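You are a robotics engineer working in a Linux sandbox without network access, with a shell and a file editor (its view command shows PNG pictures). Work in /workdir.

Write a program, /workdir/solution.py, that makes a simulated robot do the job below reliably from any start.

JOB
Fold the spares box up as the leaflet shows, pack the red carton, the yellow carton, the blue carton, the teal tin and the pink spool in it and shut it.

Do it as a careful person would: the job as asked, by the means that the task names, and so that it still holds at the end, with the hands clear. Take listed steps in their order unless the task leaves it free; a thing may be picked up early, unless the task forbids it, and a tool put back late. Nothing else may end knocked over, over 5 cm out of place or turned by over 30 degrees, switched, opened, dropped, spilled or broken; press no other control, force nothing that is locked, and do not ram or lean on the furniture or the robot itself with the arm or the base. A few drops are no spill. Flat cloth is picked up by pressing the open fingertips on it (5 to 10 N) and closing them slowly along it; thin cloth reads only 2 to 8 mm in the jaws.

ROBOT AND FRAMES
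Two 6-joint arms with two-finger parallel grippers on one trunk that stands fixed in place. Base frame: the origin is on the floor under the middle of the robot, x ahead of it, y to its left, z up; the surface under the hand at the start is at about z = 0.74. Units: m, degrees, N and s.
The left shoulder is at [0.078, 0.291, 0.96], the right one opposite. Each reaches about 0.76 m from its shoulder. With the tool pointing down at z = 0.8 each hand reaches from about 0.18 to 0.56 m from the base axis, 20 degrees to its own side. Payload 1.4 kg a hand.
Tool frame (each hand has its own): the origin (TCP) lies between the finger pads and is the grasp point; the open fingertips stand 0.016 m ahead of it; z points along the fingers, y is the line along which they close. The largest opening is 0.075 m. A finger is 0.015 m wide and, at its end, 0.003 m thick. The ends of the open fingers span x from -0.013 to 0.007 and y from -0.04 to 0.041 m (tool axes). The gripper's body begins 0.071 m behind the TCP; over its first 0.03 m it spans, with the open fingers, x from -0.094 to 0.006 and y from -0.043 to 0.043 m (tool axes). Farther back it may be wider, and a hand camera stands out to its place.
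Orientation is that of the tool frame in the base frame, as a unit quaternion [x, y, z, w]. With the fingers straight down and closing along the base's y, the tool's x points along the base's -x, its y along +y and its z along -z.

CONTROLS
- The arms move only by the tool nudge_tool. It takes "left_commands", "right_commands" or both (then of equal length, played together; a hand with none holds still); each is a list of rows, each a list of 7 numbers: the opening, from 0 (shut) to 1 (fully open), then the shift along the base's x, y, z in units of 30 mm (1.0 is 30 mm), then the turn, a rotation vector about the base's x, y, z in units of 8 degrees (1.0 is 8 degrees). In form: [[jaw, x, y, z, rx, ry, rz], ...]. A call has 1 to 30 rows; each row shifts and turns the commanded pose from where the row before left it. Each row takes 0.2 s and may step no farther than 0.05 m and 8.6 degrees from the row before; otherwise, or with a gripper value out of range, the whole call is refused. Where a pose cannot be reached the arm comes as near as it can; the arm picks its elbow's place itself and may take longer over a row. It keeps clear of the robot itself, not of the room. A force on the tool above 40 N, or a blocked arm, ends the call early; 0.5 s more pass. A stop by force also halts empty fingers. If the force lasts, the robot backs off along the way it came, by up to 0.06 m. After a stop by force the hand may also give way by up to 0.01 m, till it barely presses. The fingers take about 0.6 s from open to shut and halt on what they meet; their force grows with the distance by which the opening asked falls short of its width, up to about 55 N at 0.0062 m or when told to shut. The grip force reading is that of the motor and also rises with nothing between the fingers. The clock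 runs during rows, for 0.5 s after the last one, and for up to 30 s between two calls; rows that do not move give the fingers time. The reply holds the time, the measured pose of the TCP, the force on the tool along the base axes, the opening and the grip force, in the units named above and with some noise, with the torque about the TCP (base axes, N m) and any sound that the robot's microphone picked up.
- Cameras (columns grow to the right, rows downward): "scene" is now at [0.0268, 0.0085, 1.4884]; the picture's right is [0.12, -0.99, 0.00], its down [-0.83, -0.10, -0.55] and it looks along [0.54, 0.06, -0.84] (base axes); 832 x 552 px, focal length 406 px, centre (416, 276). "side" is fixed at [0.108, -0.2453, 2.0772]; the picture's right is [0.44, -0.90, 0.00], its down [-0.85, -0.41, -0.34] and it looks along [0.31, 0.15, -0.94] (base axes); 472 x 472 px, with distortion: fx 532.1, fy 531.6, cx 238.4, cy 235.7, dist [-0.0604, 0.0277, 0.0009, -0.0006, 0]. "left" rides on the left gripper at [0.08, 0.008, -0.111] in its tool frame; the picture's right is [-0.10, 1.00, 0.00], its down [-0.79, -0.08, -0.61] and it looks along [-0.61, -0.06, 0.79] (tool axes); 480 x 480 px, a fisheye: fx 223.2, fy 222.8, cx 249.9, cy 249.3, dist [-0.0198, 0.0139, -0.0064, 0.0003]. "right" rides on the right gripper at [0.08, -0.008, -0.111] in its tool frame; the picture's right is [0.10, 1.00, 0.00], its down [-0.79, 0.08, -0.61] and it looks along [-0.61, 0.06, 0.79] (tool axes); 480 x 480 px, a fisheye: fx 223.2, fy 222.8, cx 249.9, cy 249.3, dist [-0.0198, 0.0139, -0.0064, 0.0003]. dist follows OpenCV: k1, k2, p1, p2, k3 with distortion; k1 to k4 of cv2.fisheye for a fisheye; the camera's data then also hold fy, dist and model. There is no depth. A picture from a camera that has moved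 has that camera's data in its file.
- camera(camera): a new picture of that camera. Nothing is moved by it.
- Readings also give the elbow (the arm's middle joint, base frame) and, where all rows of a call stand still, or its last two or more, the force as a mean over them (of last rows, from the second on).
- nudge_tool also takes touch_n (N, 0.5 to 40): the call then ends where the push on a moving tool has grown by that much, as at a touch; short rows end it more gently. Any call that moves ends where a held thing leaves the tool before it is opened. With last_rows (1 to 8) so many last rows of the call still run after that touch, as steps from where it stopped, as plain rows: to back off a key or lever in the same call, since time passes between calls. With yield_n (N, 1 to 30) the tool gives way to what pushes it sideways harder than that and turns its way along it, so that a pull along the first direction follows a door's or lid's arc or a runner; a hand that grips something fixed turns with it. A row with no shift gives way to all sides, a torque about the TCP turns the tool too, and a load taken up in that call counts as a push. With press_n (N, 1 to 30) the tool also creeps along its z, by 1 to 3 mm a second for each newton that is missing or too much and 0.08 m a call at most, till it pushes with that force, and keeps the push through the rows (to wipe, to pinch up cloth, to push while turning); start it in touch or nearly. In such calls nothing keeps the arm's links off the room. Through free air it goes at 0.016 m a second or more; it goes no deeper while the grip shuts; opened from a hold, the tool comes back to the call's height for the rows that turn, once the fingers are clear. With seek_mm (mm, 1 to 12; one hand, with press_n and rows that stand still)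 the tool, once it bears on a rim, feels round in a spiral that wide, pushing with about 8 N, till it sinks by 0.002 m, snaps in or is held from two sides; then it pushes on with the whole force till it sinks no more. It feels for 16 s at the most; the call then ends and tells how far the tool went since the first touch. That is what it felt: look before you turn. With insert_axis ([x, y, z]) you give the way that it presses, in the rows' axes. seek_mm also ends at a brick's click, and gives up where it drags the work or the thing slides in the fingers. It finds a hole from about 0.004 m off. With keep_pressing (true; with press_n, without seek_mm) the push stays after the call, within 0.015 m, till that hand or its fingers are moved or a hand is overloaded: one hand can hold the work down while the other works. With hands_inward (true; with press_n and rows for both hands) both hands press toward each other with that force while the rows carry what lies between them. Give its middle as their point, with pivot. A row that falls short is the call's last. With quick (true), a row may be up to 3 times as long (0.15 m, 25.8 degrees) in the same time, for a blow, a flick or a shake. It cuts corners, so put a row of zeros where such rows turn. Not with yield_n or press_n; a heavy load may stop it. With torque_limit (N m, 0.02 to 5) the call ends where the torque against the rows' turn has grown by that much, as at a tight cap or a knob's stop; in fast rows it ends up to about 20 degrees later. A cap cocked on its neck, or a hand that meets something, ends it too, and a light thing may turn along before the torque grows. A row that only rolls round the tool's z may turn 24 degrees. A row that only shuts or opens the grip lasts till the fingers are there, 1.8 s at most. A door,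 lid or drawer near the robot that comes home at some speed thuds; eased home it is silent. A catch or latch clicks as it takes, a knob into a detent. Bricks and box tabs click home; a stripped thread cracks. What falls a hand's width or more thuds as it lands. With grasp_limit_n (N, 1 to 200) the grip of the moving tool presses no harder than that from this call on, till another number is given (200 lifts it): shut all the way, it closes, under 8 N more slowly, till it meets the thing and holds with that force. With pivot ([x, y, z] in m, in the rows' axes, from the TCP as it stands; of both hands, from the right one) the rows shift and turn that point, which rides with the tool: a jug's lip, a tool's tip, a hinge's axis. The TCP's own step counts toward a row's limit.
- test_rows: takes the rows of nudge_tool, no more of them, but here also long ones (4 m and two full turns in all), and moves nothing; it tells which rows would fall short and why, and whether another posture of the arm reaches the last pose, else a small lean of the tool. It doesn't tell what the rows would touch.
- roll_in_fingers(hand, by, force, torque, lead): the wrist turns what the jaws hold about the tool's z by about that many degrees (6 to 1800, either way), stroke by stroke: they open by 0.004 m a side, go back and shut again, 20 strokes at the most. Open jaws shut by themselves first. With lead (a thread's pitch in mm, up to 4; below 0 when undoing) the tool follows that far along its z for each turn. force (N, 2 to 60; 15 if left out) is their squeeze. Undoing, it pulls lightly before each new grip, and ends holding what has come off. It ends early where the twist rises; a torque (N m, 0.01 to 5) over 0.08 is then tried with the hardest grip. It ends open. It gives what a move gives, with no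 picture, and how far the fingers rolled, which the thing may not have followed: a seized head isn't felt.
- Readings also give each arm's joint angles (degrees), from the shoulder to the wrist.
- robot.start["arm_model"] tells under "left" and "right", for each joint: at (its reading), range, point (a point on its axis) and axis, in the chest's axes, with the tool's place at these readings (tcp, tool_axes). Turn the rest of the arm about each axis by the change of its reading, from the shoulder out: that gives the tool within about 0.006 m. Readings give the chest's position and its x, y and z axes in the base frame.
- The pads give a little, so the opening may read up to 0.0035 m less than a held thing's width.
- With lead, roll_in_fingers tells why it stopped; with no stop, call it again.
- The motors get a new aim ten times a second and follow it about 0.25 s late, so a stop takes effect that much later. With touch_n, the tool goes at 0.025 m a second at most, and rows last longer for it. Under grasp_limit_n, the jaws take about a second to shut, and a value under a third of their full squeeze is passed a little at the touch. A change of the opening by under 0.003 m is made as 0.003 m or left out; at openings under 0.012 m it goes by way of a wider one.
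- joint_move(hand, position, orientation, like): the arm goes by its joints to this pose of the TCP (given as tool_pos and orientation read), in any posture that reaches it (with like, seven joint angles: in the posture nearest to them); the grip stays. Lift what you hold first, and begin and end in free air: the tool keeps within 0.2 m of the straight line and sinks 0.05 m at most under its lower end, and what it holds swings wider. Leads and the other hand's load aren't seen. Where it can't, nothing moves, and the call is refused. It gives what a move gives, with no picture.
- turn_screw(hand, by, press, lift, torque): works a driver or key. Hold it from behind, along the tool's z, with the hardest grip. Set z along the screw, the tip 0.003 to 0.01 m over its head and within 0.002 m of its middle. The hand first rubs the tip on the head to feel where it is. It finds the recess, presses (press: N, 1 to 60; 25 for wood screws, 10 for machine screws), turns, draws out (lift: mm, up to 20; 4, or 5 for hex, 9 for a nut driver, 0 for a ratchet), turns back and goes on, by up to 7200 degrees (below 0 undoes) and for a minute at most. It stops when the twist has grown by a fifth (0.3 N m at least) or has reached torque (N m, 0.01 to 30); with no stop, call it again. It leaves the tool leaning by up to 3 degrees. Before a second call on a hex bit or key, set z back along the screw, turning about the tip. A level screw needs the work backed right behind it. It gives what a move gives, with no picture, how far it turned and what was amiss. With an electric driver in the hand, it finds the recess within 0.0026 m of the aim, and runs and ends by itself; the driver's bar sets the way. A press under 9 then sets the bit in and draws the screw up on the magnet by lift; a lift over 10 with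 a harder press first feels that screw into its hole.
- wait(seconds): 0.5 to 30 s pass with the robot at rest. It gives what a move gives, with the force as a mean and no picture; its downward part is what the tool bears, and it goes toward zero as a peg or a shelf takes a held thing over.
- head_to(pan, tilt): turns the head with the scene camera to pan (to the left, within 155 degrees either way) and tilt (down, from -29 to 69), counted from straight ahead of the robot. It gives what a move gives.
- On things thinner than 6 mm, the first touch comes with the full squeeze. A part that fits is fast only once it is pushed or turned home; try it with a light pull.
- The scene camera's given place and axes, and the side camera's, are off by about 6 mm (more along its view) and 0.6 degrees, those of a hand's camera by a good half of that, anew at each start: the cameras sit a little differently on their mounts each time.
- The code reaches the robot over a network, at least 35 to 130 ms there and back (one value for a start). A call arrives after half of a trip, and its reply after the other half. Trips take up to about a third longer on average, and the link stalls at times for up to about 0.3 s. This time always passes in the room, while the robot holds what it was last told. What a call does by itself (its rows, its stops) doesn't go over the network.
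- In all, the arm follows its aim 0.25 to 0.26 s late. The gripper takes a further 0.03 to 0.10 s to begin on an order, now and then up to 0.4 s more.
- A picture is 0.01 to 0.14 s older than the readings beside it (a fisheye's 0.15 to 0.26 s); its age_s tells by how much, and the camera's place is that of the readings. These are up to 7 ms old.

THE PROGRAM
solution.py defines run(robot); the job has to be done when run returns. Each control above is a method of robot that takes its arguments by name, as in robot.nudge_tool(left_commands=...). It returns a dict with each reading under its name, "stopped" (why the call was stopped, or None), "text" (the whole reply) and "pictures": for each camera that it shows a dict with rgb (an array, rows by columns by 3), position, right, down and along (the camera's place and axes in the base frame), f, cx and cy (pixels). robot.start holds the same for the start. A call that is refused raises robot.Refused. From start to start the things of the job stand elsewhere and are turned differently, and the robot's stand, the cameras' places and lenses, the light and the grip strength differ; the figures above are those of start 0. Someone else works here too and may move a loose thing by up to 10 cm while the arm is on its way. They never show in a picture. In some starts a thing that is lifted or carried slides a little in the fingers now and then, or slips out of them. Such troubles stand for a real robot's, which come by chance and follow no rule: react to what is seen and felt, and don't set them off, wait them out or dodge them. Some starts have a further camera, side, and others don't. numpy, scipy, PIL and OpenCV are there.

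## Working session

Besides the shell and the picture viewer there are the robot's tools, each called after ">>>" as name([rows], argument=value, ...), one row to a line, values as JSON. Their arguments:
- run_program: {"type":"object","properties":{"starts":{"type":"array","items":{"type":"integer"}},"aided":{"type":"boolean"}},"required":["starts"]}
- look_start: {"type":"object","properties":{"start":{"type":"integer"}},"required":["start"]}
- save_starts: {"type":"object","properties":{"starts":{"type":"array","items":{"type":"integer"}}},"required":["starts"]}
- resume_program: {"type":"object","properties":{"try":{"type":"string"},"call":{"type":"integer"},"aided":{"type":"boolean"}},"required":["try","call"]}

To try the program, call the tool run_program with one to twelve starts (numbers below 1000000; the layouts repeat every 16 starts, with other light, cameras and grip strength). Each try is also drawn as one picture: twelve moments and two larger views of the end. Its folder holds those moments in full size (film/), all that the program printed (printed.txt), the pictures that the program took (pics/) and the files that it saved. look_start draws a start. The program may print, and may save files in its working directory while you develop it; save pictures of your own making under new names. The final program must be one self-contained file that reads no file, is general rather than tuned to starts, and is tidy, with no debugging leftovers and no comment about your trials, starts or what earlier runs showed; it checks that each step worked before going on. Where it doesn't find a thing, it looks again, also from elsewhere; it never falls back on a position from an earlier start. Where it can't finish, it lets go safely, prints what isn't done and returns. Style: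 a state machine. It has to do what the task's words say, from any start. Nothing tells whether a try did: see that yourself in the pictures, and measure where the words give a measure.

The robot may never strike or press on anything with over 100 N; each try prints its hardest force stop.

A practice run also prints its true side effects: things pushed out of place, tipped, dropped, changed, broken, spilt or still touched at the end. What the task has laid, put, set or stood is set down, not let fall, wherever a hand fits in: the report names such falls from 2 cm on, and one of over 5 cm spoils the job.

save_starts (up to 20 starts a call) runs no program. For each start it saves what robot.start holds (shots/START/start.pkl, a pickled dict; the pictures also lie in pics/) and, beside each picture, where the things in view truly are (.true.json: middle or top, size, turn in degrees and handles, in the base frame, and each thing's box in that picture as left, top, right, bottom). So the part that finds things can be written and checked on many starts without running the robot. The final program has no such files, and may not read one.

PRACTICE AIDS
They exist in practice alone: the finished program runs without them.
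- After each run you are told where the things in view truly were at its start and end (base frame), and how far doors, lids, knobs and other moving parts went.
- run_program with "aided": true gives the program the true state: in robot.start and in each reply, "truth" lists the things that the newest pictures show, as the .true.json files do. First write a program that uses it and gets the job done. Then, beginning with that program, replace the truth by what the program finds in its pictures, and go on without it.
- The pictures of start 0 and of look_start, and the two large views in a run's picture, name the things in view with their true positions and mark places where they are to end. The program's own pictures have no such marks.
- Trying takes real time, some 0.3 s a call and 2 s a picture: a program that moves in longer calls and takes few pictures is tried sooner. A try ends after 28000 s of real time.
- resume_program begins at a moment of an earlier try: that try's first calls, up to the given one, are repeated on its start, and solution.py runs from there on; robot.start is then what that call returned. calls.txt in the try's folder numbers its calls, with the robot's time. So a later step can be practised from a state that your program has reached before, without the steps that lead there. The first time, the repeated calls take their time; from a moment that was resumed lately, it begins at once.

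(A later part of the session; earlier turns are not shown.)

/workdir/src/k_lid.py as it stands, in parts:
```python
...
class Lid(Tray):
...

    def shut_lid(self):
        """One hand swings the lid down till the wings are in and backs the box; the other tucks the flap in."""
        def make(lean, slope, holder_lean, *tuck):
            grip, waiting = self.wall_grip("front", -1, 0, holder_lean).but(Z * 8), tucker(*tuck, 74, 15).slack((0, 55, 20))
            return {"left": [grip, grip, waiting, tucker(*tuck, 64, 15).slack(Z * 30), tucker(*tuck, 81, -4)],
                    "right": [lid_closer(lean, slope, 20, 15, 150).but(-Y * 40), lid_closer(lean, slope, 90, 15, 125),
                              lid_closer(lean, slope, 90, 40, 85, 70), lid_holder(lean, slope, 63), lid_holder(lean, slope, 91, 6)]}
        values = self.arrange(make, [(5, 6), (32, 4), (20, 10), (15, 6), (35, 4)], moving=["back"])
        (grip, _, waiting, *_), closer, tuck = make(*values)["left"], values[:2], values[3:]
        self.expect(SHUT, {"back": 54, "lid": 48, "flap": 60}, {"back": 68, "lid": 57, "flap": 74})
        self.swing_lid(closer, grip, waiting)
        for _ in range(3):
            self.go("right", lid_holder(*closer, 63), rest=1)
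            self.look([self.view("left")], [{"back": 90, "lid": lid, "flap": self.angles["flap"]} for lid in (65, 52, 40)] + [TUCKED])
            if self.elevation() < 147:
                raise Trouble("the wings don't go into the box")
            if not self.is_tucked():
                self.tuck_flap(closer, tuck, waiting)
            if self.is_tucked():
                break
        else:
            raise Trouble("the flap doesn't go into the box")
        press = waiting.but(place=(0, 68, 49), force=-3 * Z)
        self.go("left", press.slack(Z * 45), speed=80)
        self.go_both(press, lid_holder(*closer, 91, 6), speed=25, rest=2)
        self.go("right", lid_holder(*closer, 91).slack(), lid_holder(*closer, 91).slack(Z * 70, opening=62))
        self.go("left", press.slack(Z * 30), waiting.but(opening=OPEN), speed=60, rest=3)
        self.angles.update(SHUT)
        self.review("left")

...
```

```bash
cd /workdir && cat src/i_moves.py src/l_pack.py
```

```text
# ---------------------------------------------------------------- moves that many steps share

SIGNS = ((1,), (-1,))
WORK_SPOT = vec(410, -160)  # where both hands reach the box best


def face_grip(point, heading, flip, opening=0):
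    """A grip on a flat panel's two faces, with the fingers pointing along heading."""
    return Goal(point, np.array([np.cross(flip * Z, heading), flip * Z, heading]).T, opening)


def presser(u, v, yaw, lean, force):
    """Open fingers that press the card on the table."""
    return Goal((u, v, CARD), upright(yaw, -lean * vec(cos(yaw), sin(yaw))), 60, force=force)


class Hands(Planner):
    """Moves of the hands, with goals in the box frame."""

    def __init__(self, robot):
        super().__init__(robot)
        self.guesses = [{}]

    def here(self, hand):
        return self.arms[hand].goal.moved(inverse(self.box))

    def off(self, hand, goal):
        """How far a hand is read to be from a goal."""
        return apply(inverse(self.box), self.arms[hand].at(goal.anchor)) - goal.place

    def go(self, hand, *goals, speed=40, rest=0, **options):
        self.rig.move({hand: [goal.moved(self.box) for goal in goals]}, speed, rest, **options)

    def go_both(self, left, right, speed, rest=0):
        self.rig.move({"left": [left.moved(self.box)], "right": [right.moved(self.box)]}, speed, rest)

    def fly(self, hand, goal):
        self.rig.move({hand: self.route(hand, goal.moved(self.box))}, 160, rest=1, free=True, grasp_limit_n=FULL_GRIP)

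    def rise(self, hand):
        start = self.here(hand).slack()
        clear = self.above(hand, start)
        if clear.place[2] > start.place[2]:
            with suppress(Shortfall):
                self.go(hand, start, clear, speed=90)

    def headroom(self, hand):
        return self.leeway(hand, self.above(hand, self.here(hand)))

    def travel(self, hand, goal):
        """Takes a hand to just over a goal, and returns that place."""
        self.rise(hand)
        self.fly(hand, self.above(hand, goal))
        return self.here(hand)

    def withdraw(self, hand):
        """Takes a hand's push away, opens it and draws it back along its fingers."""
        arm = self.arms[hand]
        eased = Goal(arm.at(), arm.tool[:3, :3], arm.goal.opening).moved(inverse(self.box))
        opened = eased.but(opening=min(arm.width + 14, OPEN))
        way = [goal for goal in map(opened.back, (12, 24, 36)) if room(arm.posture(goal.moved(self.box))) > 2]
        self.go(hand, eased, opened, rest=2)
        if way and self.leeway(hand, opened) < 0:
            self.go(hand, *way)

    def is_parked(self, hand):
        return np.linalg.norm(self.arms[hand].at() - PARKED[hand].place) < 50

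    def park(self, *hands):
        for hand in sorted(hands, key=self.headroom, reverse=True):
            if not self.is_parked(hand):
                self.rise(hand)
                self.fly(hand, PARKED[hand].moved(inverse(self.box)))

    def look_out(self, u, v):
        """Takes the left hand to where its camera has a view from over a place."""
        def make(yaw, lean, *place):
            return {"left": [Goal(place, stance(yaw, lean), OPEN)]}
        goal, = make(*self.choose(make, [(-45, 40), (20, 15), (u, 30), (v, 30), (130, 10)]).values)["left"]
        self.travel("left", goal)

    def confirm(self, hand, *names):
        """A last look from near by before a hand closes in."""
        before, held = self.box, not self.is_parked(other(hand))
        self.look([self.view(hand)], [{name: self.angles[name] for name in names}], 2.5 if held else 5, held)
        if self.moved_by(before) > 20:
            raise Trouble("the box has been moved")

    def moved_by(self, before):
        return np.linalg.norm(apply(self.box - before, RIMS[0]), axis=1).max()

    def expect(self, outcome, *mishaps):
        """Notes how some creases may stand after the next move: as meant, anywhere short of that, or as after a mishap."""
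        count = 2 + int(max(abs(angle - self.angles[name]) for name, angle in outcome.items()) / 22)
        self.guesses = [{name: angle + share * (self.angles[name] - angle) for name, angle in outcome.items()}
                        for share in np.linspace(0, 1, count)] + [{**outcome, **mishap} for mishap in mishaps]

    def review(self, *hands, slack=5):
        """Takes both hands away and sees what a move has done; a hand that is named has a look on its way."""
        views = []
        for hand in hands:
            self.rise(hand)
            if self.headroom(other(hand)) > -10:
                with suppress(Cramped, Shortfall):
                    self.park(other(hand))
            views.append(self.view(hand))
        self.park(*HANDS)
        self.look(views, self.guesses, slack)
        self.guesses = [{}]

    def settle(self, hand, goal):
        """Brings a hand in free air right to a goal; returns the shift that this took."""
        shift = np.zeros(3)
        for _ in range(3):
            self.go(hand, goal.but(shift), speed=70, rest=1)
            miss = self.off(hand, goal)
            if np.linalg.norm(miss) < 1.5:
                break
            shift -= 0.8 * miss
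        return shift

    def trace(self, hand, goals):
        """Leads a hand through goals, each time making up for what it missed the last one by; returns that shift."""
        shift = np.zeros(3)
        for goal in goals:
            self.go(hand, goal.but(shift), speed=35)
            shift = np.clip(shift - 0.6 * self.off(hand, goal), -20, 20)
        return shift

    def sink(self, hand, goal):
        """Takes a hand down to a goal, pushing the harder the more it is held back."""
        depth = 0
        for _ in range(3):
            self.go(hand, goal.but(-Z * depth), speed=35, rest=1)
            if self.off(hand, goal)[2] < 3:
                break
            depth = min(depth + 1.5 * self.off(hand, goal)[2], 20)

    def feel_table(self, hand, goal):
        """Lowers a hand on to a goal on the table; returns how high it then reads."""
        for depth in (3, 7, 11):
            self.go(hand, goal.slack(-Z * depth), speed=30, rest=1)
            if self.off(hand, goal)[2] + depth > 2.8:
                break
        return self.off(hand, goal)[2]

    def hold_down(self, hand, goal):
        self.travel(hand, goal)
        self.confirm(hand)
        self.go(hand, goal.slack(Z * 8), speed=80)
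        self.go(hand, goal.slack(-Z * 1.5), goal, speed=30)

    def wall_grip(self, wall, flip, along, lean):
        panel = PANELS[wall]
        point = panel.hinge + 20 * panel.outward + along * np.abs(panel.axis) + Z * 3.5 * (wall == "front")
        grip = face_grip(point, -panel.outward, flip, 40)
        return grip.but(axes=grip.axes @ turn(-Y * lean)).moved(panel_frames({wall: 90})[wall])

    def take_wall(self, hand, grip):
        over = self.travel(hand, grip)
        self.confirm(hand)
        self.go(hand, over, grip, speed=60)
        self.close_on_card(hand, grip)

    def close_on_card(self, hand, grip):
        self.go(hand, grip.but(opening=0), rest=4, grasp_limit_n=40)
        if self.arms[hand].width > 12:
            self.go(hand, grip.but(opening=0), rest=4)
        if not 0.8 < self.arms[hand].width < 12:
            raise Trouble(f"the {hand} hand hasn't closed on the card")

    def leave_card(self, hand, distance=36):
        opened = self.here(hand).slack(opening=24)
        self.go(hand, opened, rest=2, grasp_limit_n=FULL_GRIP)
        self.go(hand, opened.back(distance), speed=50, rest=1)

    def leave_wall(self, hand):
        self.go(hand, self.here(hand).slack(opening=36), rest=2, grasp_limit_n=FULL_GRIP)
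        self.rise(hand)

    def walls(self):
        """The walls by which the box can be held."""
        return [wall for wall in ("near side", "far side", "front") if self.angles[wall] > 78]

    def carry(self, target):
        """Slides and turns the box by one of its walls."""
        hand, *values = self.choose(
            lambda hand, *values: {hand: [self.wall_grip(*values)]}, [(0, 32), (8, 15)],
            product(HANDS, self.walls(), (1, -1)), also_at=[target]).values
        self.take_wall(hand, self.wall_grip(*values))
        grip = self.here(hand).but(force=-Z)
        try:
            self.rig.move({hand: [grip.moved(box) for box in slide(self.box, target, 4)]}, 60, rest=1)
        finally:
            moved = self.arms[hand].tool @ inverse(grip.tool)
            self.box = pose(turn(Z * bearing(moved[:3, 0])), (*moved[:2, 3], TABLE_Z))
        self.leave_wall(hand)
        return hand

    def drag(self, target):
        """Slides the flat blank under pressing fingers."""
        shift = apply(inverse(self.box), target[:3, 3])
        press = presser(*self.choose(lambda *values: {"right": [presser(*values, -14 * Z)]},
                                     [(0, 25), (-30, 25), (0, 60), (0, 15)], also_at=[target]).values, -14 * Z)
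        self.hold_down("right", press)
        self.go("right", press.but(1.15 * shift, force=press.force + 5.6 * unit(shift)), speed=60, rest=2)
        self.box = target
        return "right"

    def arrange(self, make, values, options=((),), moving=(), tolerance=10):
        """Plans a step, and first moves the box if the hands can then do it better. Returns the plan's values."""
        options = list(options)
        plan = self.choose(make, values, options, moving)
        for gain in (3, 6, 12):
            if plan.cost < gain:
                break
            (x, y), yaw = (self.box[:2, 3] + WORK_SPOT) / 2, bearing(self.box[:3, 0])
            better = self.choose(make, values, options, moving, [(x, 80), (y, 80), (yaw / 2, 30) if self.walls() else (yaw, 0.01)])
            if better.cost > 0.85 * plan.cost - gain or better.fault > tolerance:
                break
            self.review(self.carry(better.box) if self.walls() else self.drag(better.box), slack=14)
            if self.packed:
                self.find_spares()
            plan = self.choose(make, values, options, moving, hint=better)
        if plan.fault > tolerance:
            raise Cramped("the hands find no room for the next step")
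        return plan.values

    def viewpoints(self, hand, count, seed):
        """Well spread poses from which a hand's camera sees the flat blank."""
        arm, random, found = self.arms[hand], np.random.default_rng(seed), []
        for _ in range(1500):
            v = random.uniform(-40, 190) if hand == "left" else random.uniform(-300, 110)
            place = apply(self.box, (random.uniform(-90, 80), v, random.uniform(55, 110)))
            yaw = bearing(place - arm.base) + random.uniform(-50, 50)
            goal = Goal(place, stance(yaw, random.uniform(0, 42), random.uniform(-75, 75)), OPEN)
            if self.leeway(hand, goal.moved(inverse(self.box))) > 20:
                found.append((arm.posture(goal), goal.moved(inverse(self.box))))
            if len(found) == 60:
                break
        chosen = found[:1]
        while len(chosen) < min(count, len(found)):
            chosen.append(max(found, key=lambda a: min(np.linalg.norm((a[0] - b[0]) * [2, 1, 1, 1, 2, 0.7]) for b in chosen)))
        return [goal for _, goal in sorted(chosen, key=lambda a: a[0][5])]

    def calibrate(self, hand, seed):
        """Finds an arm's errors from its camera's views of the flat blank; tells whether the views agree."""
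        arm, views, pictures = self.arms[hand], [], []
        for goal in self.viewpoints(hand, 12, seed):
            if self.leeway(hand, goal) < 0:
                continue
            self.rig.move({hand: self.route(hand, goal.moved(self.box))}, 160, rest=2, free=True)
            pictures.append(self.rig.picture(hand))
            camera, tip = inverse(self.box) @ arm.camera, apply(inverse(self.box), arm.at())
            fit = Fit(pictures[-1:], lambda x: ([about(tip, x[:3], x[3:]) @ camera], {}), [3, 3, 3, 12, 12, 8],
                      passes=((55, 1.0), (25, 0.4), (6, 0), (4, 0)))
            if fit.share > 0.7 and fit.matched > 40:
                views.append((arm.joints, self.box @ fit.cameras[0]))
                if len(views) == 2:
                    arm.calibrate(views, find_fingers(pictures, arm.nominal_mount))
        misfit = arm.calibrate(views, find_fingers(pictures, arm.nominal_mount)) if views else np.inf
        self.park(hand)
        return len(views) >= 8 and misfit < 2.5


# ---------------------------------------------------------------- packing

CARRY_HEIGHT, GENTLE_GRIP = 72.0, 10


class Packer(Lid):
    """Puts the spares into the tray with the left hand."""

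    def __init__(self, robot):
        super().__init__(robot)
        self.picked_at = None

    def is_inside(self, name):
        seen = self.spares[name]
        u, v, z = apply(inverse(self.box) @ seen.frame, SPARES[name].corners(seen.size)).T
        return np.abs(u).max() < 93 and -84 < v.min() and v.max() < 75 and z.max() < 45

    def search_spare(self, name):
        """Looks for a spare with the hand's camera from several places."""
        for u, v in ((0, 60), (0, 250), (120, 180), (-120, 180)):
            self.look_out(u, v)
            seen = find_spare(name, *self.view("left"), apply(self.box, (u, v, 0)), 220)
            if seen:
                self.spares[name] = seen
                break
        self.park("left")
        if name not in self.spares:
            raise Trouble(f"the {name} is nowhere to be seen")

    def spare_goals(self, name, quarter, lean, cant, play, swing, put_swing):
        """Where the hand takes a spare, where it passes with it, and where it sets it down; and the width held."""
        seen, spare = self.spares[name], SPARES[name]
        local = inverse(self.box) @ seen.frame
        reach = bearing(local[:3, 3] - apply(inverse(self.box), self.arms["left"].base))
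        lengthwise = quarter % 180 > 0
        width, put_yaw = seen.size[1 - lengthwise], 90 * lengthwise - 90 + put_swing * spare.round
        yaw = reach + (swing if spare.round else wrap(bearing(local[:3, 0]) + quarter - reach))
        on_floor = within(PANELS["floor"].corners, local[:2, 3])
        pick = Goal(local[:3, 3] + Z * (4 + CARD * on_floor + 26 * abs(sin(cant))), stance(yaw, lean) @ turn(X * cant),
                    min(width + play, OPEN))
        put = Goal(spare.slot + (0, -3 * lengthwise, 3.5), stance(put_yaw, lean), width + 8)
        between = Goal((pick.place + put.place) / 2, stance((yaw + put_yaw) / 2, lean), width)
        return [pick, *(goal.but(Z * (CARRY_HEIGHT - goal.place[2])) for goal in (pick, between, put)), put], width

    def pack_spare(self, name):
        def make(quarter, *values):
            return {"left": self.spare_goals(name, quarter, *values)[0], "toll": 3 * (quarter % 180 > 0)}
        quarters = [(0,)] if SPARES[name].round else [(0,), (90,), (180,), (270,)]
        values = self.arrange(make, [(15, 14), (0, 6), (20, 5), (0, 50), (20, 40)], quarters, [name])
        (pick, *_), _ = self.spare_goals(name, *values)
        self.travel("left", pick)
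        self.confirm("left")
        self.go("left", pick.but(Z * (self.spares[name].size[2] + 14)), speed=70, rest=2)
        self.close_look(name)
        (pick, *way, put), width = self.spare_goals(name, *values)
        pick = pick.but(self.settle("left", pick.but(Z * (self.spares[name].size[2] + 4))))
        self.go("left", pick, speed=50, rest=1)
        self.go("left", pick.but(opening=0), rest=4, grasp_limit_n=GENTLE_GRIP)
        self.check_hold(name, width)
        self.picked_at, self.rig.carrying = pick.moved(self.box), True
        self.go("left", *(goal.but(opening=0) for goal in way), speed=90)
        shift = self.settle("left", way[-1].but(opening=0))
        self.check_hold(name, width)
        self.go("left", put.but(shift, opening=0), speed=50, rest=1)
        self.check_hold(name, width)
        self.rig.carrying = False
        self.go("left", put.but(shift), rest=2)
        self.go("left", way[-1].but(shift), speed=80)
        self.packed.append(name)
        self.review("left")

    def close_look(self, name):
        before = self.spares[name]
        seen = find_spare(name, *self.view("left"), before.frame[:3, 3], 110)
        if seen is None:
            raise Trouble(f"the {name} is no longer there")
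        motion = inverse(before.frame) @ seen.frame
        yaw = wrap(bearing(motion[:3, 0]), 180) * (not SPARES[name].round)
        if np.linalg.norm(motion[:3, 3]) > 15 or abs(yaw) > 15:
            raise Trouble(f"the {name} has been moved")
        self.spares[name] = Sighting(slid(before.frame, *motion[:2, 3], yaw), before.size)

    def check_hold(self, name, width):
        if abs(self.arms["left"].width + 1.5 - width) > 6:
            raise Trouble(f"the {name} isn't in the hand")

    def put_back(self):
        """Sets a spare that is still in the hand down where it was taken."""
        self.rig.carrying = False
        if self.arms["left"].width > 12:
            here, pick = self.here("left"), self.picked_at.moved(inverse(self.box))
            way = [goal.but(Z * (CARRY_HEIGHT - goal.place[2])) for goal in (here, pick)] + [pick]
            self.go("left", *(goal.but(opening=0) for goal in way), speed=60, rest=1)
            self.go("left", pick, rest=2)
```

```bash
cd /workdir && cat src/e_arm.py src/h_plan.py
```

```text
# ---------------------------------------------------------------- an arm

OPEN = 75.0
TIP = vec(0, 0, 15.5)
STIFFNESS = vec(80, 80, 80, 10, 10, 10) * 1000 * np.pi / 180  # N mm per degree
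WRIST, CUFF, FOREARM_KINK = vec(-44.4, 0, -166.3), 74.0, 13.77
LIMITS = np.array([(-148, -88, 24, -88, -88, -118), (148, 118, 175, 88, 88, 118)], float)
LAG = vec(0.1, 0.27, 0.15, 0.13, 0.14, 0.13)  # by how much friction keeps each joint behind its aim
NOD_STOP = 84.0
# balls that fill the hand, the fingers' ends last: centre in the tool frame, radius, and the jaw they ride on
HAND_BALLS = np.array(
    [(-40, 0, -168, 37, 0), (-44, 0, -133, 33, 0), (-65, 0, -92, 28, 0), (-20, 0, -92, 28, 0), (35, 0, -111, 12, 0), (84, 0, -115, 21, 0)]
    + [(x, s * y, z, radius, s * rides) for x, y, z, radius, rides in (
        (-6, 38, -64, 14, 0), (-44, 38, -64, 14, 0), (-82, 38, -64, 14, 0), (-8, 13, -56, 15, 1), (-45, 13, -54, 15, 1),
        (-80, 6, -56, 12, 1), (-4, 8, -33, 10, 1), (-38, 7, -33, 10, 1), (-1, 3, -11, 6, 1), (-22, 3, -11, 6, 1), (-1, 1, 10, 4, 1))
       for s in (-1, 1)], float)
RADII = np.r_[50, 75, 42, 36, 52, 40, HAND_BALLS[:, 3]]


def room(joints):
    """By how many degrees postures stay clear of the joints' limits."""
    return np.minimum(joints - LIMITS[0], LIMITS[1] - joints).min(-1)


class Goal:
    """Puts a point of the tool (anchor) at a place, with the tool's axes, its opening and the force it exerts."""

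    def __init__(self, place, axes, opening=0.0, anchor=TIP, force=(0, 0, 0)):
        self.place, self.axes, self.opening = np.array(place, float), axes, float(opening)
        self.anchor, self.force = np.array(anchor, float), np.array(force, float)

    @property
    def tool(self):
        return pose(self.axes, self.place - self.axes @ self.anchor)

    def but(self, shift=(0, 0, 0), **changes):
        return Goal(**{**vars(self), "place": self.place + shift, **changes})

    def slack(self, shift=(0, 0, 0), **changes):
        return self.but(shift, force=(0, 0, 0), **changes)

    def back(self, distance):
        return self.slack(-distance * self.axes[:, 2])

    def moved(self, frame):
        rotation = frame[:3, :3]
        return self.but(place=apply(frame, self.place), axes=rotation @ self.axes, force=rotation @ self.force)

    def toward(self, other, share):
        def mix(a, b):
            return a + (b - a) * share
        axes = turn(rotvec(other.axes @ self.axes.T) * share) @ self.axes
        return Goal(mix(self.place, other.place), axes, mix(self.opening, other.opening),
                    mix(self.anchor, other.anchor), mix(self.force, other.force))


class Arm:
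    """One arm's kinematics, and the errors that lie between its readings and its true pose."""
    # joint offsets, turn and shift of the camera on its mount, turn and shift of the whole arm
    ERROR_SPREAD = vec(2, 2, 2, 3, 3, 3, 0.4, 0.4, 0.4, 3, 3, 4, 1, 1, 1, 15, 15, 12)
    WORK_CENTRE = vec(420, -100, TABLE_Z)

    def __init__(self, name, start):
        model = start["arm_model"][name]
        foot, shoulder, _, elbow, cuff, _, _ = 1000 * (np.array(model["point"]) + start["chest position"])
        self.name = name
        self.base = vec(*foot[:2], shoulder[2])
        self.offset, self.upper, self.fore = np.linalg.norm(np.diff([self.base, shoulder, elbow, cuff], axis=0), axis=1)
        self.errors = np.zeros(18)
        self.read(start)
        self.nominal_mount = inverse(self.chain(self.joints)[0]) @ Picture(start["pictures"][name]).pose
        self.aim_here(self.width)

    def chain(self, joints):
        """The tool's pose and each joint's point and axis, for any number of postures."""
        swing, lift, bend, nod, tilt, roll = np.moveaxis(joints, -1, 0)
        plane = spin(Z, swing)
        upper, fore, cuff = (plane @ spin(Y, angle) for angle in (lift, lift + bend - FOREARM_KINK, lift + bend + nod))
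        axes = cuff @ spin(X, tilt) @ spin(Z, roll)
        links = [0 * plane[..., 0], self.offset * plane[..., 0], self.upper * upper[..., 2], self.fore * fore[..., 2],
                 CUFF * cuff[..., 2], -WRIST[2] * axes[..., 2]]
        points = self.base + np.cumsum(np.stack(links, -2), -2)
        hinges = np.stack([plane[..., 2], plane[..., 1], plane[..., 1], plane[..., 1], cuff[..., 0], axes[..., 2]], -2)
        return pose(axes, points[..., 4, :] - axes @ WRIST), points, hinges

    def solve(self, tool):
        """Joint angles for any number of tool poses; out of reach, the elbow passes its limit."""
        axes = tool[..., :3, :3]
        wrist = tool[..., :3, 3] + axes @ WRIST - self.base
        swing = bearing(wrist)
        m = spin(Z, -swing) @ axes
        slope = atan(m[..., 0, 2], m[..., 2, 2]) % 360
        out, up = np.hypot(wrist[..., 0], wrist[..., 1]) - self.offset - CUFF * sin(slope), wrist[..., 2] - CUFF * cos(slope)
        span = np.hypot(out, up)
        lift = atan(out, up) - acos((self.upper ** 2 + span ** 2 - self.fore ** 2) / (2 * self.upper * span))
        bend = acos((span ** 2 - self.upper ** 2 - self.fore ** 2) / (2 * self.upper * self.fore)) + FOREARM_KINK
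        bend = bend - np.maximum(span - self.upper - self.fore, 0)
        return np.stack([swing, lift, bend, slope - lift - bend, acos(m[..., 1, 2]) - 90, atan(m[..., 1, 0], m[..., 1, 1])], -1)

    def read(self, reply):
        def value(key):
            return np.array(reply[f"{self.name}_{key}"], float)
        self.joints = self.solve(pose(Rotation.from_quat(value("orientation")).as_matrix(), 1000 * value("tool_pos")))
        self.width, self.grip, self.force = 1000 * float(value("grip_width")), float(value("grip_force")), value("ft_force")

    def aim_here(self, opening):
        """Takes the measured pose as the commanded one."""
        self.aim, self.lead = self.joints.copy(), np.zeros(6)
        self.goal = Goal(self.at(), self.tool[:3, :3], min(opening, OPEN))

    def skew(self, errors):
        return about(self.WORK_CENTRE, errors[12:15], errors[15:])

    def true_tool(self, joints, errors):
        return self.skew(errors) @ self.chain(joints + errors[:6])[0]

    def mount(self, errors):
        return self.nominal_mount @ pose(turn(errors[6:9]), errors[9:12])

    @property
    def tool(self):
        return self.true_tool(self.joints, self.errors)

    @property
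    def camera(self):
        return self.tool @ self.mount(self.errors)

    def at(self, anchor=TIP):
        return apply(self.tool, anchor)

    def joints_for(self, tool):
        return self.solve(inverse(self.skew(self.errors)) @ tool) - self.errors[:6]

    def postures(self, goals):
        """The joints at some goals, and their aims: beyond by as much as the goals' forces make them give."""
        joints = self.joints_for(np.array([goal.tool for goal in goals]))
        tools, points, hinges = self.chain(joints)
        levers = apply(tools, [[goal.anchor] for goal in goals]) - points
        return joints, joints + (np.cross(hinges, levers) * [[goal.force] for goal in goals]).sum(-1) / STIFFNESS

    def posture(self, goal):
        return self.postures([goal])[1][0]

    def balls(self, joints, openings, errors):
        """Centres of the balls that stand for the arm's bulk, for a list of postures."""
        tools, points, hinges = self.chain(joints + errors[:6])
        elbow, cuff, wrist = points[:, 2], points[:, 3], points[:, 4]
        forearm = 0.94 * (elbow - cuff) + 0.23 * np.cross(hinges[:, 2], elbow - cuff)
        limb = [elbow, *(cuff + forearm * share for share in (0.86, 0.53, 0.26, 0)), wrist - 65 * hinges[:, 4]]
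        hand = HAND_BALLS[:, :3] + np.reshape(openings, (-1, 1, 1)) / 2 * HAND_BALLS[:, 4:] * Y
        return apply(self.skew(errors), np.concatenate([np.stack(limb, 1), apply(tools, hand)], 1))

    def calibrate(self, views, finger_marks):
        """Fits the errors to camera poses seen at some postures and to where the own fingers show."""
        picture, points, pixels, across = finger_marks

        def misfit(errors):
            mount = self.mount(errors)
            parts = [errors / self.ERROR_SPREAD,
                     ((picture.pixels(apply(inverse(mount), points)) - pixels) * across).sum(1) / 0.6]
            for joints, camera in views:
                told, seen = self.true_tool(joints, errors), camera @ inverse(mount)
                below = vec(*seen[:2, 3], TABLE_Z)
                motion = told @ inverse(seen)
                parts += [(apply(motion, below) - below) / 0.7, rotvec(motion) / 0.3]
            return np.concatenate(parts)
        result = least_squares(misfit, self.errors, loss="soft_l1", f_scale=2.0, x_scale=self.ERROR_SPREAD)
        self.errors = result.x
        return np.sqrt(np.mean(result.fun[18:] ** 2))


def find_fingers(pictures, mount):
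    """Points on the open fingers' outline, where a hand's pictures show them, and the outline's normals there."""
    picture = pictures[0]
    red = cv2.GaussianBlur(np.median([p.rgb[..., 0] for p in pictures], axis=0).astype(np.float32), (0, 0), 0.7)
    outline = [(5.7, np.interp(z, (-42.5, -12.6, 13.5), (57.5, 44.3, 40.2)), z) for z in (-36, -28, -20, -6, 0, 5, 10)]
    points = np.array([vec(x, s * y, z) for s in (-1, 1) for x, y, z in outline + [(5.2, 39, 15.5)] * 4])
    outward = np.array([n for s in (-1, 1) for n in [s * Y] * len(outline) + [Z] * 4])

    def show(places):
        return picture.pixels(apply(inverse(mount), places))
    across = unit(show(points + outward) - show(points))
    shifts = np.mgrid[-9:9.1:0.75, -8:8.1:0.5, -9:9.1:0.75].reshape(3, -1).T
    shown = show(points + shifts[:, None])
    contrast = picture.sample(shown + 1.5 * across, red) - picture.sample(shown - 1.5 * across, red)
    pixels = shown[contrast.sum(1).argmax()]
    offsets = np.arange(-3, 3.1, 0.25)
    rise = np.maximum(np.gradient(picture.sample(pixels[:, None] + across[:, None] * offsets[:, None], red), axis=1), 1e-3) ** 3
    return picture, points, pixels + across * (rise @ offsets / rise.sum(1))[:, None], across


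# ---------------------------------------------------------------- choosing postures and routes

DECK_EDGE, DECK_TOP, SHOULDER_RADIUS, SHOULDER_TOP = 169.0, 875.0, 62.0, 1050.0
KEEP_OUT = 140.0  # the robot lets no arm be aimed nearer to its foot
RIMS = [np.vstack([np.linspace(a, b, 1 + int(np.linalg.norm(b - a) / 40), endpoint=False)
                   for a, b in zip(panel.outline, np.roll(panel.outline, -1, axis=0))]) for panel in PANELS.values()]


def excess(value):
    return np.maximum(value, 0)


def body_gap(points, foot=90):
    """How far points are from the robot's deck, its shoulders and a radius about the feet of its arms."""
    x, y, z = np.moveaxis(points, -1, 0)
    radius = np.hypot(x - 60, np.abs(y) - 300)
    out = np.array([np.minimum(np.maximum(x - DECK_EDGE, np.abs(y) - 436), radius - foot), radius - SHOULDER_RADIUS])
    up = np.array([z - DECK_TOP, z - SHOULDER_TOP])
    return (np.hypot(excess(out), excess(up)) - np.sqrt(excess(-out) * excess(-up))).min(0)


def block_gap(points, blocks):
    """How far points are from the nearest of some blocks, each a frame with its least and greatest corner."""
    gap = np.full(points.shape[:-1], 999.0)
    for frame, least, greatest in blocks:
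        local = apply(inverse(frame), points)
        out = np.maximum(least - local, local - greatest)
        gap = np.minimum(gap, np.sqrt((excess(out) ** 2).sum(-1)) + np.minimum(out.max(-1), 0))
    return gap


def arm_gap(left, right):
    return (np.linalg.norm(left[:, :, None] - right[:, None], axis=-1) - RADII - RADII[:, None]).min((1, 2))


def descend(residuals, x):
    """Damped Gauss-Newton steps toward the least sum of squares."""
    misfit = residuals(x)
    for _ in range(25):
        slopes = np.array([(residuals(x + step) - misfit) / 0.01 for step in 0.01 * np.eye(len(x))])
        tries = [x] + [x - share * np.linalg.solve(slopes @ slopes.T + damping * np.eye(len(x)), slopes @ misfit)
                       for damping, share in ((0.1, 1), (1, 0.5), (10, 1), (10, 0.25), (200, 1), (200, 0.1), (4000, 1))]
        before = misfit @ misfit
        x, misfit = min(((each, residuals(each)) for each in tries), key=lambda pair: pair[1] @ pair[1])
        if misfit @ misfit > 0.99 * before - 0.03:
            break
    return x


class Plan:
    def __init__(self, values, box, cost, fault):
        self.values, self.box, self.cost, self.fault = values, box, cost, fault


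class Planner(Watch):
    """Chooses how the hands stand for a step, where the box should lie for it, and ways through the air."""

    def __init__(self, robot):
        super().__init__(robot)
        self.packed = []

    def raised_panels(self, moving=()):
        frames = panel_frames(self.angles)
        return [(frames[name], vec(*panel.corners.min(0), 0), vec(*panel.corners.max(0), CARD)) for name, panel in PANELS.items()
                if name not in family(moving) and apply(frames[name], panel.outline)[:, 2].max() > 12]

    def spare_blocks(self, but):
        return [(seen.frame, -vec(*seen.size[:2] / 2, 99), seen.size * (0.5, 0.5, 1))
                for name, seen in self.spares.items() if name not in but]

    def hand_faults(self, paths, box, panels, spares):
        """By how much the hands' goals come too near the joints' limits, the robot, the table and what is on it."""
        faults, balls, caution = {}, [], 7 * min(self.rig.shortfalls, 4)
        for hand in filter(paths.get, HANDS):
            arm, goals = self.arms[hand], [goal.moved(box) for goal in paths[hand]]
            joints, aims = arm.postures(goals)
            openings = [goal.opening for goal in goals]
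            true, aimed = arm.balls(joints, openings, arm.errors), arm.balls(aims, openings, 0 * arm.errors)
            balls.append((true, aimed))
            over = arm.joints_for(goals[0].but(Z * excess(TABLE_Z + 75 - goals[0].place[2])).tool)
            gap = np.min([block_gap(apply(inverse(box), true), panels), block_gap(true, spares), self.table.gap(true)], axis=0) - RADII
            faults.update({
                (hand, "over"): excess([6 - room(over)]),
                (hand, "joints"): excess(9 - np.minimum(room(joints), room(aims) + 4)),
                (hand, "nod"): 1.5 * excess(joints[:, 3] + arm.errors[3] + 6 - NOD_STOP),
                (hand, "body"): 0.5 * excess(np.maximum(12 - body_gap(true), 15 + caution - body_gap(aimed, KEEP_OUT)) + RADII).max(1),
                (hand, "table"): 0.5 * excess(TABLE_Z + 18 - (true[..., 2] - RADII)[:, :-10].min(1)),
                (hand, "things"): 0.5 * excess(np.maximum(14 - gap[:, :-10].min(1), 5 - gap[:, -10:].min(1)))})
        for kind, (left, right) in enumerate(zip(*balls)) if len(balls) == 2 else ():
            faults["arms", kind] = 0.25 * excess(32 + caution - arm_gap(left, right))
        faults["edge"] = 0.5 * excess(self.table.edge + 18 - apply(box, paths.get("on table", [(0, 0, 0)]))[:, 0])
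        return faults

    def box_faults(self, way, rim, rising, margin):
        """By how much the box, at the end of a way or on it, comes too near the robot, the table's ends and other things."""
        points, (x, y, _) = apply(way, rim), apply(way[-1], [(0, 60, 0), (0, -90, 0), (0, 0, 0)]).T
        gaps = vec(x.min() - self.table.edge - 78, self.table.left - 90 - y.max(), y[2] - self.table.right)
        around = np.min([np.where(rising, body_gap(points), 99), self.table.gap(points),
                         block_gap(points, self.spare_blocks(self.packed)) - 12], axis=0).min(1)
        return 0.8 * excess(np.r_[margin - gaps, margin - around[-1], -around[:-1]])

    def choose(self, make, values, options=((),), moving=(), freedom=(), also_at=(), hint=None):
        """The best plan for make(*option, *values), which gives the hands' goals in the box frame.

        Each value is given as (usual, leeway), and so are the box's x, y and yaw in freedom if it may be moved.
        The search begins at the hint, an earlier plan, if there is one.
        """
        home, count = self.box, len(values)
        usual, leeway = np.array([*values, *freedom], float).T
        panels, frames = self.raised_panels(moving), panel_frames(self.angles)
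        spares = self.spare_blocks([*moving, *self.packed] if freedom or also_at else moving)
        rim = np.vstack([apply(frames[name], points) for name, points in zip(NAMES, RIMS)])
        rising = (rim[:, 2] > 12) | np.repeat([name in family(moving) for name in NAMES], [len(points) for points in RIMS])

        def residuals(x, option):
            chosen = usual + leeway * x
            self.box = slid(pose(position=Z * TABLE_Z), *chosen[count:]) if freedom else home
            paths = make(*option, *chosen[:count])
            faults = [fault for box in (self.box, *also_at) for fault in self.hand_faults(paths, box, panels, spares).values()]
            if not also_at:
                faults.append(self.box_faults(slide(home, self.box, 4 if freedom else 1), rim, rising, 10 * bool(freedom)))
            return np.concatenate([x, x ** 3 / 4, [paths.get("toll", 0)], *faults])

        def size(start):
            return np.linalg.norm(residuals(*start))
        random, plans = np.random.default_rng(0), []
        spread = np.r_[np.full(count, 0.6), np.full(len(freedom), 0.9)]
        draws = [0 * spread, *random.normal(0, spread, (70 if freedom else 12, len(spread)))]
        ranked = sorted((sorted(((x, option) for x in draws), key=size) for option in options), key=lambda starts: size(starts[0]))
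        starts = [starts[rank] for rank in range(8) for starts in ranked[:6]][:16 if freedom else 8]
        if hint:
            starts.insert(0, ((hint.values[-count:] - usual) / leeway, hint.values[:-count]))
        for x, option in starts:
            x = descend(lambda x: residuals(x, option), x)
            misfit = residuals(x, option)
            plans.append(Plan((*option, *(usual + leeway * x)[:count]), self.box, misfit @ misfit / 2, misfit[2 * len(x) + 1:].max()))
            if min(plan.cost for plan in plans) < 0.6 * len(plans):
                break
        self.box = home
        return min(plans, key=lambda plan: plan.cost)

    def margins(self, hand, joints, opening):
        """By how much postures of an arm are clear enough for a flight, in each of several respects."""
        arm, mate, openings = self.arms[hand], self.arms[other(hand)], np.full(len(joints), opening)
        true, aimed, panels = arm.balls(joints, openings, arm.errors), arm.balls(joints, openings, 0 * arm.errors), self.raised_panels()
        gaps = [body_gap(aimed, KEEP_OUT) - 15, self.table.gap(true) - 14,
                block_gap(apply(inverse(self.box), true), panels) - 14, true[..., 2] - TABLE_Z - (66 if panels else 40)]
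        apart = np.minimum(arm_gap(true, mate.balls(mate.joints[None], [mate.width], mate.errors)),
                           arm_gap(aimed, mate.balls(mate.aim[None], [mate.width], 0 * mate.errors)))
        return np.array([*(gaps - RADII).min(-1), 3 * (room(joints) - 3), 2 * (apart - 30)])

    def leeway(self, hand, goal):
        """By how much a hand at a goal in the box frame is clear enough for a flight."""
        return self.margins(hand, self.arms[hand].posture(goal.moved(self.box))[None], goal.opening).min()

    def above(self, hand, goal):
        """The lowest place straight over a goal from which the hand can fly."""
        goals = [goal.slack(Z * lift) for lift in range(0, 130, 6)]
        joints = self.arms[hand].postures([each.moved(self.box) for each in goals])[0]
        return goals[(np.minimum(self.margins(hand, joints, goal.opening).min(0), 5) - np.arange(len(goals))).argmax()]

    def route(self, hand, goal):
        """Goals in the base frame by way of which an arm's joints get clear to a goal."""
        arm, random = self.arms[hand], np.random.default_rng(self.rig.shortfalls)
        straight, opening = np.linspace(arm.aim, arm.posture(goal), 4), max(goal.opening, arm.width)
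        ends = np.minimum(self.margins(hand, straight[[0, -1]], opening) - 3, 0)
        needed = ends @ [np.interp(np.arange(36), (2, 14), (1, 0)), np.interp(np.arange(36), (21, 33), (0, 1))]
        best, shortfall = straight, np.full(36, np.inf)
        for attempt in range(250):
            way = best + random.normal(0, random.uniform(2, 18), (4, 6)) * vec(0, 1, 1, 0)[:, None] * (attempt > 0)
            joints = np.vstack([np.linspace(a, b, 12) for a, b in zip(way, way[1:])])
            short = excess(needed - self.margins(hand, joints, opening)).max(0)
            if short @ short < shortfall @ shortfall:
                best, shortfall = way, short
            if shortfall.max() < 2:
                break
        if shortfall.max() > 16:
            raise Cramped(f"no free way for the {hand} hand")
        tools = arm.true_tool(best[1:3], arm.errors)
        return [Goal(apply(tool, TIP), tool[:3, :3], goal.opening) for tool in tools] + [goal]
```

```bash
cd /workdir && cat sh1 sm; ls runs | tail -14; cat dev/harness.py | head -90
```

```text
#!/bin/bash
# sh1 RUN START HANDLER N [lines] [skip]: log of the Nth turn of a state
awk "/^@ [0-9]+ $3/{n++} /^@/{on=(n==$4 && \$3==\"$3\")} on" /workdir/runs/$(printf %03d $1)_start$2/log.txt | grep -v "rise+\|  plan\|withdraw\|settle+" | sed 's/ (the readings are from after the stop)//;s/; the commanded pose is now the measured one//;s/^ *//;s/^\([0-9]* ...\)[a-z_]*+/\1/;s/ [0-9]*s$//;s/ g0//' | cut -c1-135 | tail -n +${6:-1} | head -${5:-40}
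#!/usr/bin/env python3
# sm RUN: one line per start with each attempt's outcome (estimate(truth) only where they differ)
import sys,glob,re
for d in sorted(glob.glob('/workdir/runs/%03d_*'%int(sys.argv[1]))):
    if sys.argv[2:] and d.split('start')[1] not in sys.argv[2:]: continue
    out=[]
    for l in open(d+'/log.txt'):
        w=l.split()
        if l.startswith('#') and w[2:3]==['look']:
            a=re.findall(r'(\w+) (-?\d+)\((\S+)\)',l); out.append(','.join(n+e+(f'({t})' if t!='nan' and abs(int(e)-int(t))>4 else '') for n,e,t in a[:1 if a[0][0][0]=='S' else 3]))
        elif 'TROUBLE' in l or 'CRASH' in l: out.append('<<'+l[10:].strip()[:50]+'..'+l.strip()[-32:]+'>>')
        elif l.startswith('!') and 'left the tool' not in l: out.append('!'+w[1]+('click' if 'click' in l else l[l.index('['):][:70] if 'heard' in l or 'force' in l else ''))
        elif l.startswith('=') and (m:=re.search(r'([\d.]+)/(\d+)',l)):
            out.append('~'*('moved' in l)+(w[2][0].upper() if 'pack' in w[1] else '')+(f'{{{w[1]} f{m[2]}}}' if int(m[2])>3 else ''))
        elif 'END' in l: out.append(' '.join(w[1:7]))
    print(d.split('start')[1]+':',re.sub(' +',' ',' '.join(out)))
079_start2
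080_start14
081_start1
081_start10
081_start11
081_start12
081_start14
081_start15
081_start3
081_start4
081_start5
081_start6
081_start8
081_start9

# ================= development harness
import pickle, base64, zlib, traceback, sys, time
np.set_printoptions(precision=1,suppress=True,linewidth=200)
LOG=open('log.txt','w')
def log(*a): print(*a,file=LOG,flush=True)
TN={'right side':'near side','left side':'far side','right front ear':'near front ear','left front ear':'far front ear','right back ear':'near back ear','left back ear':'far back ear','front wall':'front','wall top':'top','inner wall':'inner','back wall':'back','lid':'lid','right lid wing':'near wing','left lid wing':'far wing','lid flap':'flap'}
AB={'near side':'Sn','far side':'Sf','near front ear':'FEn','far front ear':'FEf','near back ear':'BEn','far back ear':'BEf','front':'FW','top':'WT','inner':'IW','back':'BW','lid':'L','near wing':'Wn','far wing':'Wf','flap':'Fl'}
SPLIT=()
class DEV:
    n=0; T={}; cur={}; job=None; t=0; looks=[]; npic=0; said={}; seen=Counter(); calls=[]
class Halt(BaseException): pass
def I(v): return '['+' '.join(x if isinstance(x,str) else '%d'%round(float(x)) for x in v)+']'
def tangles(T=None): return {TN[k[11:]]:t['now'] for k,t in (DEV.T if T is None else T).items() if 'now' in t}
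def tbox():
    b=DEV.T['spares box']; return pose(turn(Z*(b['yaw']+180)),1000*np.array(b['centre'])-Z*1.5)
def truth(all=False):
    if 'spares box' not in DEV.T: return ''
    d={AB[n]:'%.0f'%a for n,a in tangles().items()}; b=DEV.T['spares box']
    d['box']=I([*tbox()[:2,3],wrap(b['yaw']+180)])+(' tilt%d'%b['tilt'] if b['tilt'] else '')
    s=' '.join(f'{k}={v}' for k,v in d.items() if v not in('0','-0') and (all or DEV.said.get(k)!=v)); DEV.said=d; return s
def infer(c):
    b=c.get('spares box') or DEV.T.get('spares box'); p='spares box '
    if not b or b['tilt']>1: return
    B=inverse(pose(turn(Z*(b['yaw']+180)),1000*np.array(b['centre'])))
    obs=[(apply(B,1000*np.array(c[p+n][k]))[1:],L) for n,k,L in (('lid flap','pivot',172),('lid','centre',86),('left lid wing','centre',89),('right lid wing','centre',89)) if p+n in c and ('wing' not in n or abs(c[p+n]['now'])<2)]
    if not obs or (p+'lid' in c and p+'back wall' in c): return
    def f(x): return np.r_[np.concatenate([o-vec(-91.5-49.5*cos(x[0])-L*cos(x.sum()),49.5*sin(x[0])+L*sin(x.sum())) for o,L in obs]),[10*(v-c[p+n]['now']) for v,n in zip(x,('back wall','lid')) if p+n in c]]
    for v,n in zip(least_squares(f,[50,40]).x,('back wall','lid')):
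        if obs[0][0][1]>30: c.setdefault(p+n,dict(now=v,guess=True))
def patch(cls):
    def deco(f):
        old=getattr(cls,f.__name__); setattr(cls,f.__name__,lambda self,*a,**k:f(self,lambda *b,**c:old(self,*b,**c),*a,**k))
    return deco
@patch(Rig)
def call(self,old,control,**kw):
    DEV.n+=1; r=old(control,**kw); DEV.t=r.get('time_s',DEV.t)
    if 'truth' in r: DEV.cur={t['name']:t for t in r['truth']}; infer(DEV.cur); DEV.T.update(DEV.cur)
    if control=='camera': DEV.npic+=1
    else:
        ex=[l[:170] for l in r['text'].split('\n') if l and not l.startswith(('time_s','left_','right_','chest','head','left joints','right joints','stops so'))]
        if ex: log('!',DEV.n,ex)
        DEV.calls.append((DEV.n,control,kw,{k:v for k,v in r.items() if k not in('pictures','truth')}))
    return r
@patch(Rig)
def picture(self,old,camera):
    p=old(camera); p.index=DEV.npic-1; return p
@patch(Hands)
def go(self,old,hand,*goals,**k):
    f=sys._getframe(2)
    if f'{f.f_code.co_name}+{f.f_lineno-f.f_code.co_firstlineno}' in SPLIT or f.f_code.co_name in SPLIT:
        for g in goals[:-1]:
            old(hand,g,**{**k,'rest':0}); a=self.arms[hand]; log('     .',hand[0].upper()+I(g.place),'off'+I(self.off(hand,g)),'F'+I(a.force@self.box[:3,:3]),'w%.1f'%a.width,truth())
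        goals=goals[-1:]
    try: old(hand,*goals,**k)
    finally:
        a=self.arms[hand]; log('   ',DEV.n,f'{f.f_code.co_name}+{f.f_lineno-f.f_code.co_firstlineno}',hand[0].upper()+I(goals[-1].place),'off'+I(self.off(hand,goals[-1])),'F'+I(a.force@self.box[:3,:3]),'w%.1f g%.0f'%(a.width,a.grip),truth())
@patch(Hands)
def go_both(self,old,l,r,**k):
    f=sys._getframe(2)
    try: old(l,r,**k)
    finally: log('   ',DEV.n,f'{f.f_code.co_name}+{f.f_lineno-f.f_code.co_firstlineno}',*(h[0].upper()+I(g.place)+'off'+I(self.off(h,g))+'F'+I(self.arms[h].force@self.box[:3,:3]) for h,g in zip(HANDS,(l,r))),truth())
@patch(Watch)
def fit(self,old,views,*a,**k):
    DEV.fit=old(views,*a,**k); DEV.fits+=1
    if DEV.fits==1: DEV.views=[(p.index,c) for p,c in views]
    return DEV.fit
@patch(Watch)
def look(self,old,hand_views=(),guesses=({},),slack=5,held=False):
    before,ang,t=self.box,dict(self.angles),time.process_time(); DEV.fits=0; DEV.fit=None
    try: old(hand_views,guesses,slack,held)
    finally:
        if DEV.fit:
            ta=tangles(); d=inverse(before)@self.box; e=''
            if DEV.T: e=inverse(tbox())@self.box; e='err'+I([*(self.box-tbox())[:2,3],bearing(e[:3,0])])
            DEV.looks.append(dict(n=DEV.n,views=DEV.views,box=before,angles=ang,guesses=list(guesses),slack=slack,T=dict(DEV.T),cur=tangles(DEV.cur),after=self.box))
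            log('#' if len(guesses)>1 else '   ',DEV.n,'look',len(DEV.looks)-1,DEV.fit.matched,'%.2f'%DEV.fit.share,'d'+I([*d[:2,3],bearing(d[:3,0])]),e,' '.join('%s %.0f(%.0f)'%(AB[n],self.angles[n],ta.get(n,np.nan)) for n in guesses[0]),'%.0fs'%(time.process_time()-t))
@patch(Planner)
def hand_faults(self,old,*a):
    DEV.faults=old(*a); return DEV.faults
_Plan=Plan
class Plan(_Plan):
    def __init__(self,*a):
        super().__init__(*a); self.faults={''.join(map(str,k))[:1]+str(k[1]) if isinstance(k,tuple) else k:round(float(v.max())) for k,v in DEV.faults.items() if v.max()>1.5}
@patch(Planner)
def choose(self,old,make,*a,**k):
    t=time.process_time(); p=old(make,*a,**k); free=len(a)>3
    line=' '.join(map(str,(make.__qualname__.split('.')[-3 if '.' in make.__qualname__ else 0],*(a[2][:1] if len(a)>2 else ()),'%.1f/%.0f'%(p.cost,p.fault),I(p.values),'at',I([*p.box[:2,3],bearing(p.box[:3,0])]),p.faults or '')))
    if not free: DEV.plan=line
    log('    plan','free'*free,line,'%.0fs'%(time.process_time()-t)); return p
```

```bash
cd /workdir && for s in 1 4 6 8 9 10 11 14 15; do echo "== $s"; grep -h "swing_lid\|shut_lid" runs/081_start$s/log.txt | grep -v plan | awk '{print $1,$2,$3,$4,$5,$6,$7,$8,$9,$10,$11}' | grep "R\[" | sed 's/swing_lid//;s/shut_lid/S/' | sed -n '2,6p' | tr '\n' '|' | cut -c1-330; echo; done; ./sh1 81 15 shut 1 40 | cut -c1-110
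```

```text
== 1
834 +16 R[0 -28 158] off[1 -8 18] F[-1 -7 9]|838 +23 R[0 -40 142] off[-1 4 1] F[0 1 1]|839 +23 R[0 -38 117] off[1 1 8] F[-1 -2 4]|840 +23 R[0 -41 92] off[5 -2 16] F[-2 -3 7]|841 +23 R[0 -44 72] off[4 -6 -2] F[0 -2 4]|

== 4
678 +16 R[0 -65 173] off[0 2 0] F[3 -1 1]|682 +23 R[0 -40 142] off[1 0 1] F[-2 -2 1]|683 +23 R[0 -38 117] off[0 2 2] F[-1 -1 3]|684 +23 R[0 -41 92] off[0 3 3] F[3 -1 2]|685 +23 R[0 -44 72] off[0 3 2] F[0 0 4]|

== 6
703 +16 R[0 -64 173] off[1 1 0] F[2 -1 0]|707 +23 R[0 -40 142] off[0 1 2] F[0 -2 0]|708 +23 R[0 -38 117] off[0 1 1] F[-1 -1 2]|709 +23 R[0 -41 92] off[-1 1 2] F[-1 0 3]|710 +23 R[0 -44 72] off[-1 1 1] F[0 1 3]|

== 8
713 +16 R[0 -62 172] off[-3 3 -1] F[1 -1 1]|717 +23 R[0 -40 142] off[-1 1 0] F[1 -2 1]|718 +23 R[0 -38 117] off[-2 3 2] F[-1 0 2]|719 +23 R[0 -41 92] off[-2 4 2] F[-1 0 3]|720 +23 R[0 -44 72] off[-3 4 0] F[1 0 4]|

== 9
678 +16 R[0 -59 171] off[0 3 0] F[1 -1 1]|682 +23 R[0 -40 142] off[1 2 2] F[0 -1 2]|683 +23 R[0 -38 117] off[0 3 3] F[0 -2 3]|684 +23 R[0 -41 92] off[0 3 3] F[0 0 3]|685 +23 R[0 -44 72] off[0 2 2] F[-2 1 5]|

== 10
688 +16 R[0 -64 173] off[0 4 1] F[2 -1 0]|692 +23 R[0 -40 142] off[0 2 2] F[0 -2 2]|693 +23 R[0 -38 117] off[-2 2 4] F[-1 0 3]|694 +23 R[0 -41 92] off[-2 3 3] F[0 -1 3]|695 +23 R[0 -44 72] off[-3 1 3] F[0 0 3]|

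== 11
718 +16 R[0 -61 172] off[-1 2 1] F[0 -1 0]|722 +23 R[0 -40 142] off[-1 0 0] F[0 -2 1]|723 +23 R[0 -38 117] off[-2 2 0] F[-1 1 2]|724 +23 R[0 -41 92] off[-2 3 1] F[-1 -1 4]|725 +23 R[0 -44 72] off[-2 2 0] F[0 1 4]|

== 14
981 +16 R[0 -63 172] off[-1 3 0] F[2 -2 0]|985 +23 R[0 -40 142] off[-1 0 -2] F[-1 -1 0]|986 +23 R[0 -38 117] off[-1 3 0] F[-1 0 2]|987 +23 R[0 -41 92] off[-1 2 0] F[0 -1 3]|988 +23 R[0 -44 72] off[-2 2 -1] F[0 0 4]|

== 15
733 +16 R[0 -65 173] off[1 2 1] F[2 1 0]|737 +23 R[0 -40 142] off[1 1 2] F[-1 -2 1]|738 +23 R[0 -38 117] off[1 2 3] F[0 0 3]|739 +23 R[0 -41 92] off[1 1 2] F[1 -1 2]|740 +23 R[0 -44 72] off[1 1 1] F[0 1 3]|

@ 725 shut t=1762
= shut_lid back 0.0/0 [5 32 20 15 35] at [443 -100 -17]  
728 look 90 224 0.97 d[-1 0 0] err[8 -3 0] 
729 tak3 L[0 88 30] off[-1 0 -1] F[0 0 0] w40.3 
730 clo1 L[0 88 30] off[-2 1 -3] F[1 0 1] w9.0 g38 FW=90 IW=93 box=[434 -98 -17]
732 swi15 R[0 -286 67] off[0 0 0] F[2 -2 -1] w0.0 g44 
733 swi16 R[0 -65 173] off[1 2 1] F[2 1 0] w0.0 g44 L=18 BW=87
734 lea1 L[0 88 30] off[-1 1 -3] F[1 0 0] w36.5 FW=89 WT=87 IW=92
736 swi21 L[0 144 99] off[0 1 -2] F[-2 0 0] w33.5 
737 swi23 R[0 -40 142] off[1 1 2] F[-1 -2 1] w40.0 L=29 BW=90
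738 swi23 R[0 -38 117] off[1 2 3] F[0 0 3] w70.0 g1 L=37 BEn=90 BEf=90 box=[435 -92 -17]
739 swi23 R[0 -41 92] off[1 1 2] F[1 -1 2] w75.0 L=49 Wf=87 box=[436 -92 -17]
740 swi23 R[0 -44 72] off[1 1 1] F[0 1 3] w75.0 L=65
741 shu12 R[0 -44 76] off[-1 -1 -3] F[0 -3 0] w56.3 L=64
# 743 look 91 107 0.69 d[-1 5 0] err[7 -2 0] BW 84(90) L 88(64) Fl 95(75)
744 shu23 L[0 68 94] off[0 23 -5] F[-2 6 3] w33.3 Fl=125 L=66 BW=89
745 shu24 L[0 68 49]off[-2 36 -23]F[0 5 -1] R[0 -43 51]off[-1 -6 2]F[-1 -6 9] Fl=109 L=91 BEn=89 BW=87 BEf=89
746 shu25 R[0 -43 121] off[2 -2 -1] F[3 1 -2] w62.5 Fl=101 L=88 box=[424 -109 -17]
747 shu26 L[0 144 99] off[0 0 -1] F[0 -1 -1] w75.0 Wn=88 Fl=76 L=60 BW=81 Wf=88 box=[422 -118 -17]
# 751 look 92 165 0.88 d[-4 -28 0] err[8 -2 0] BW 54(52) L 49(52) Fl 82(76)
```

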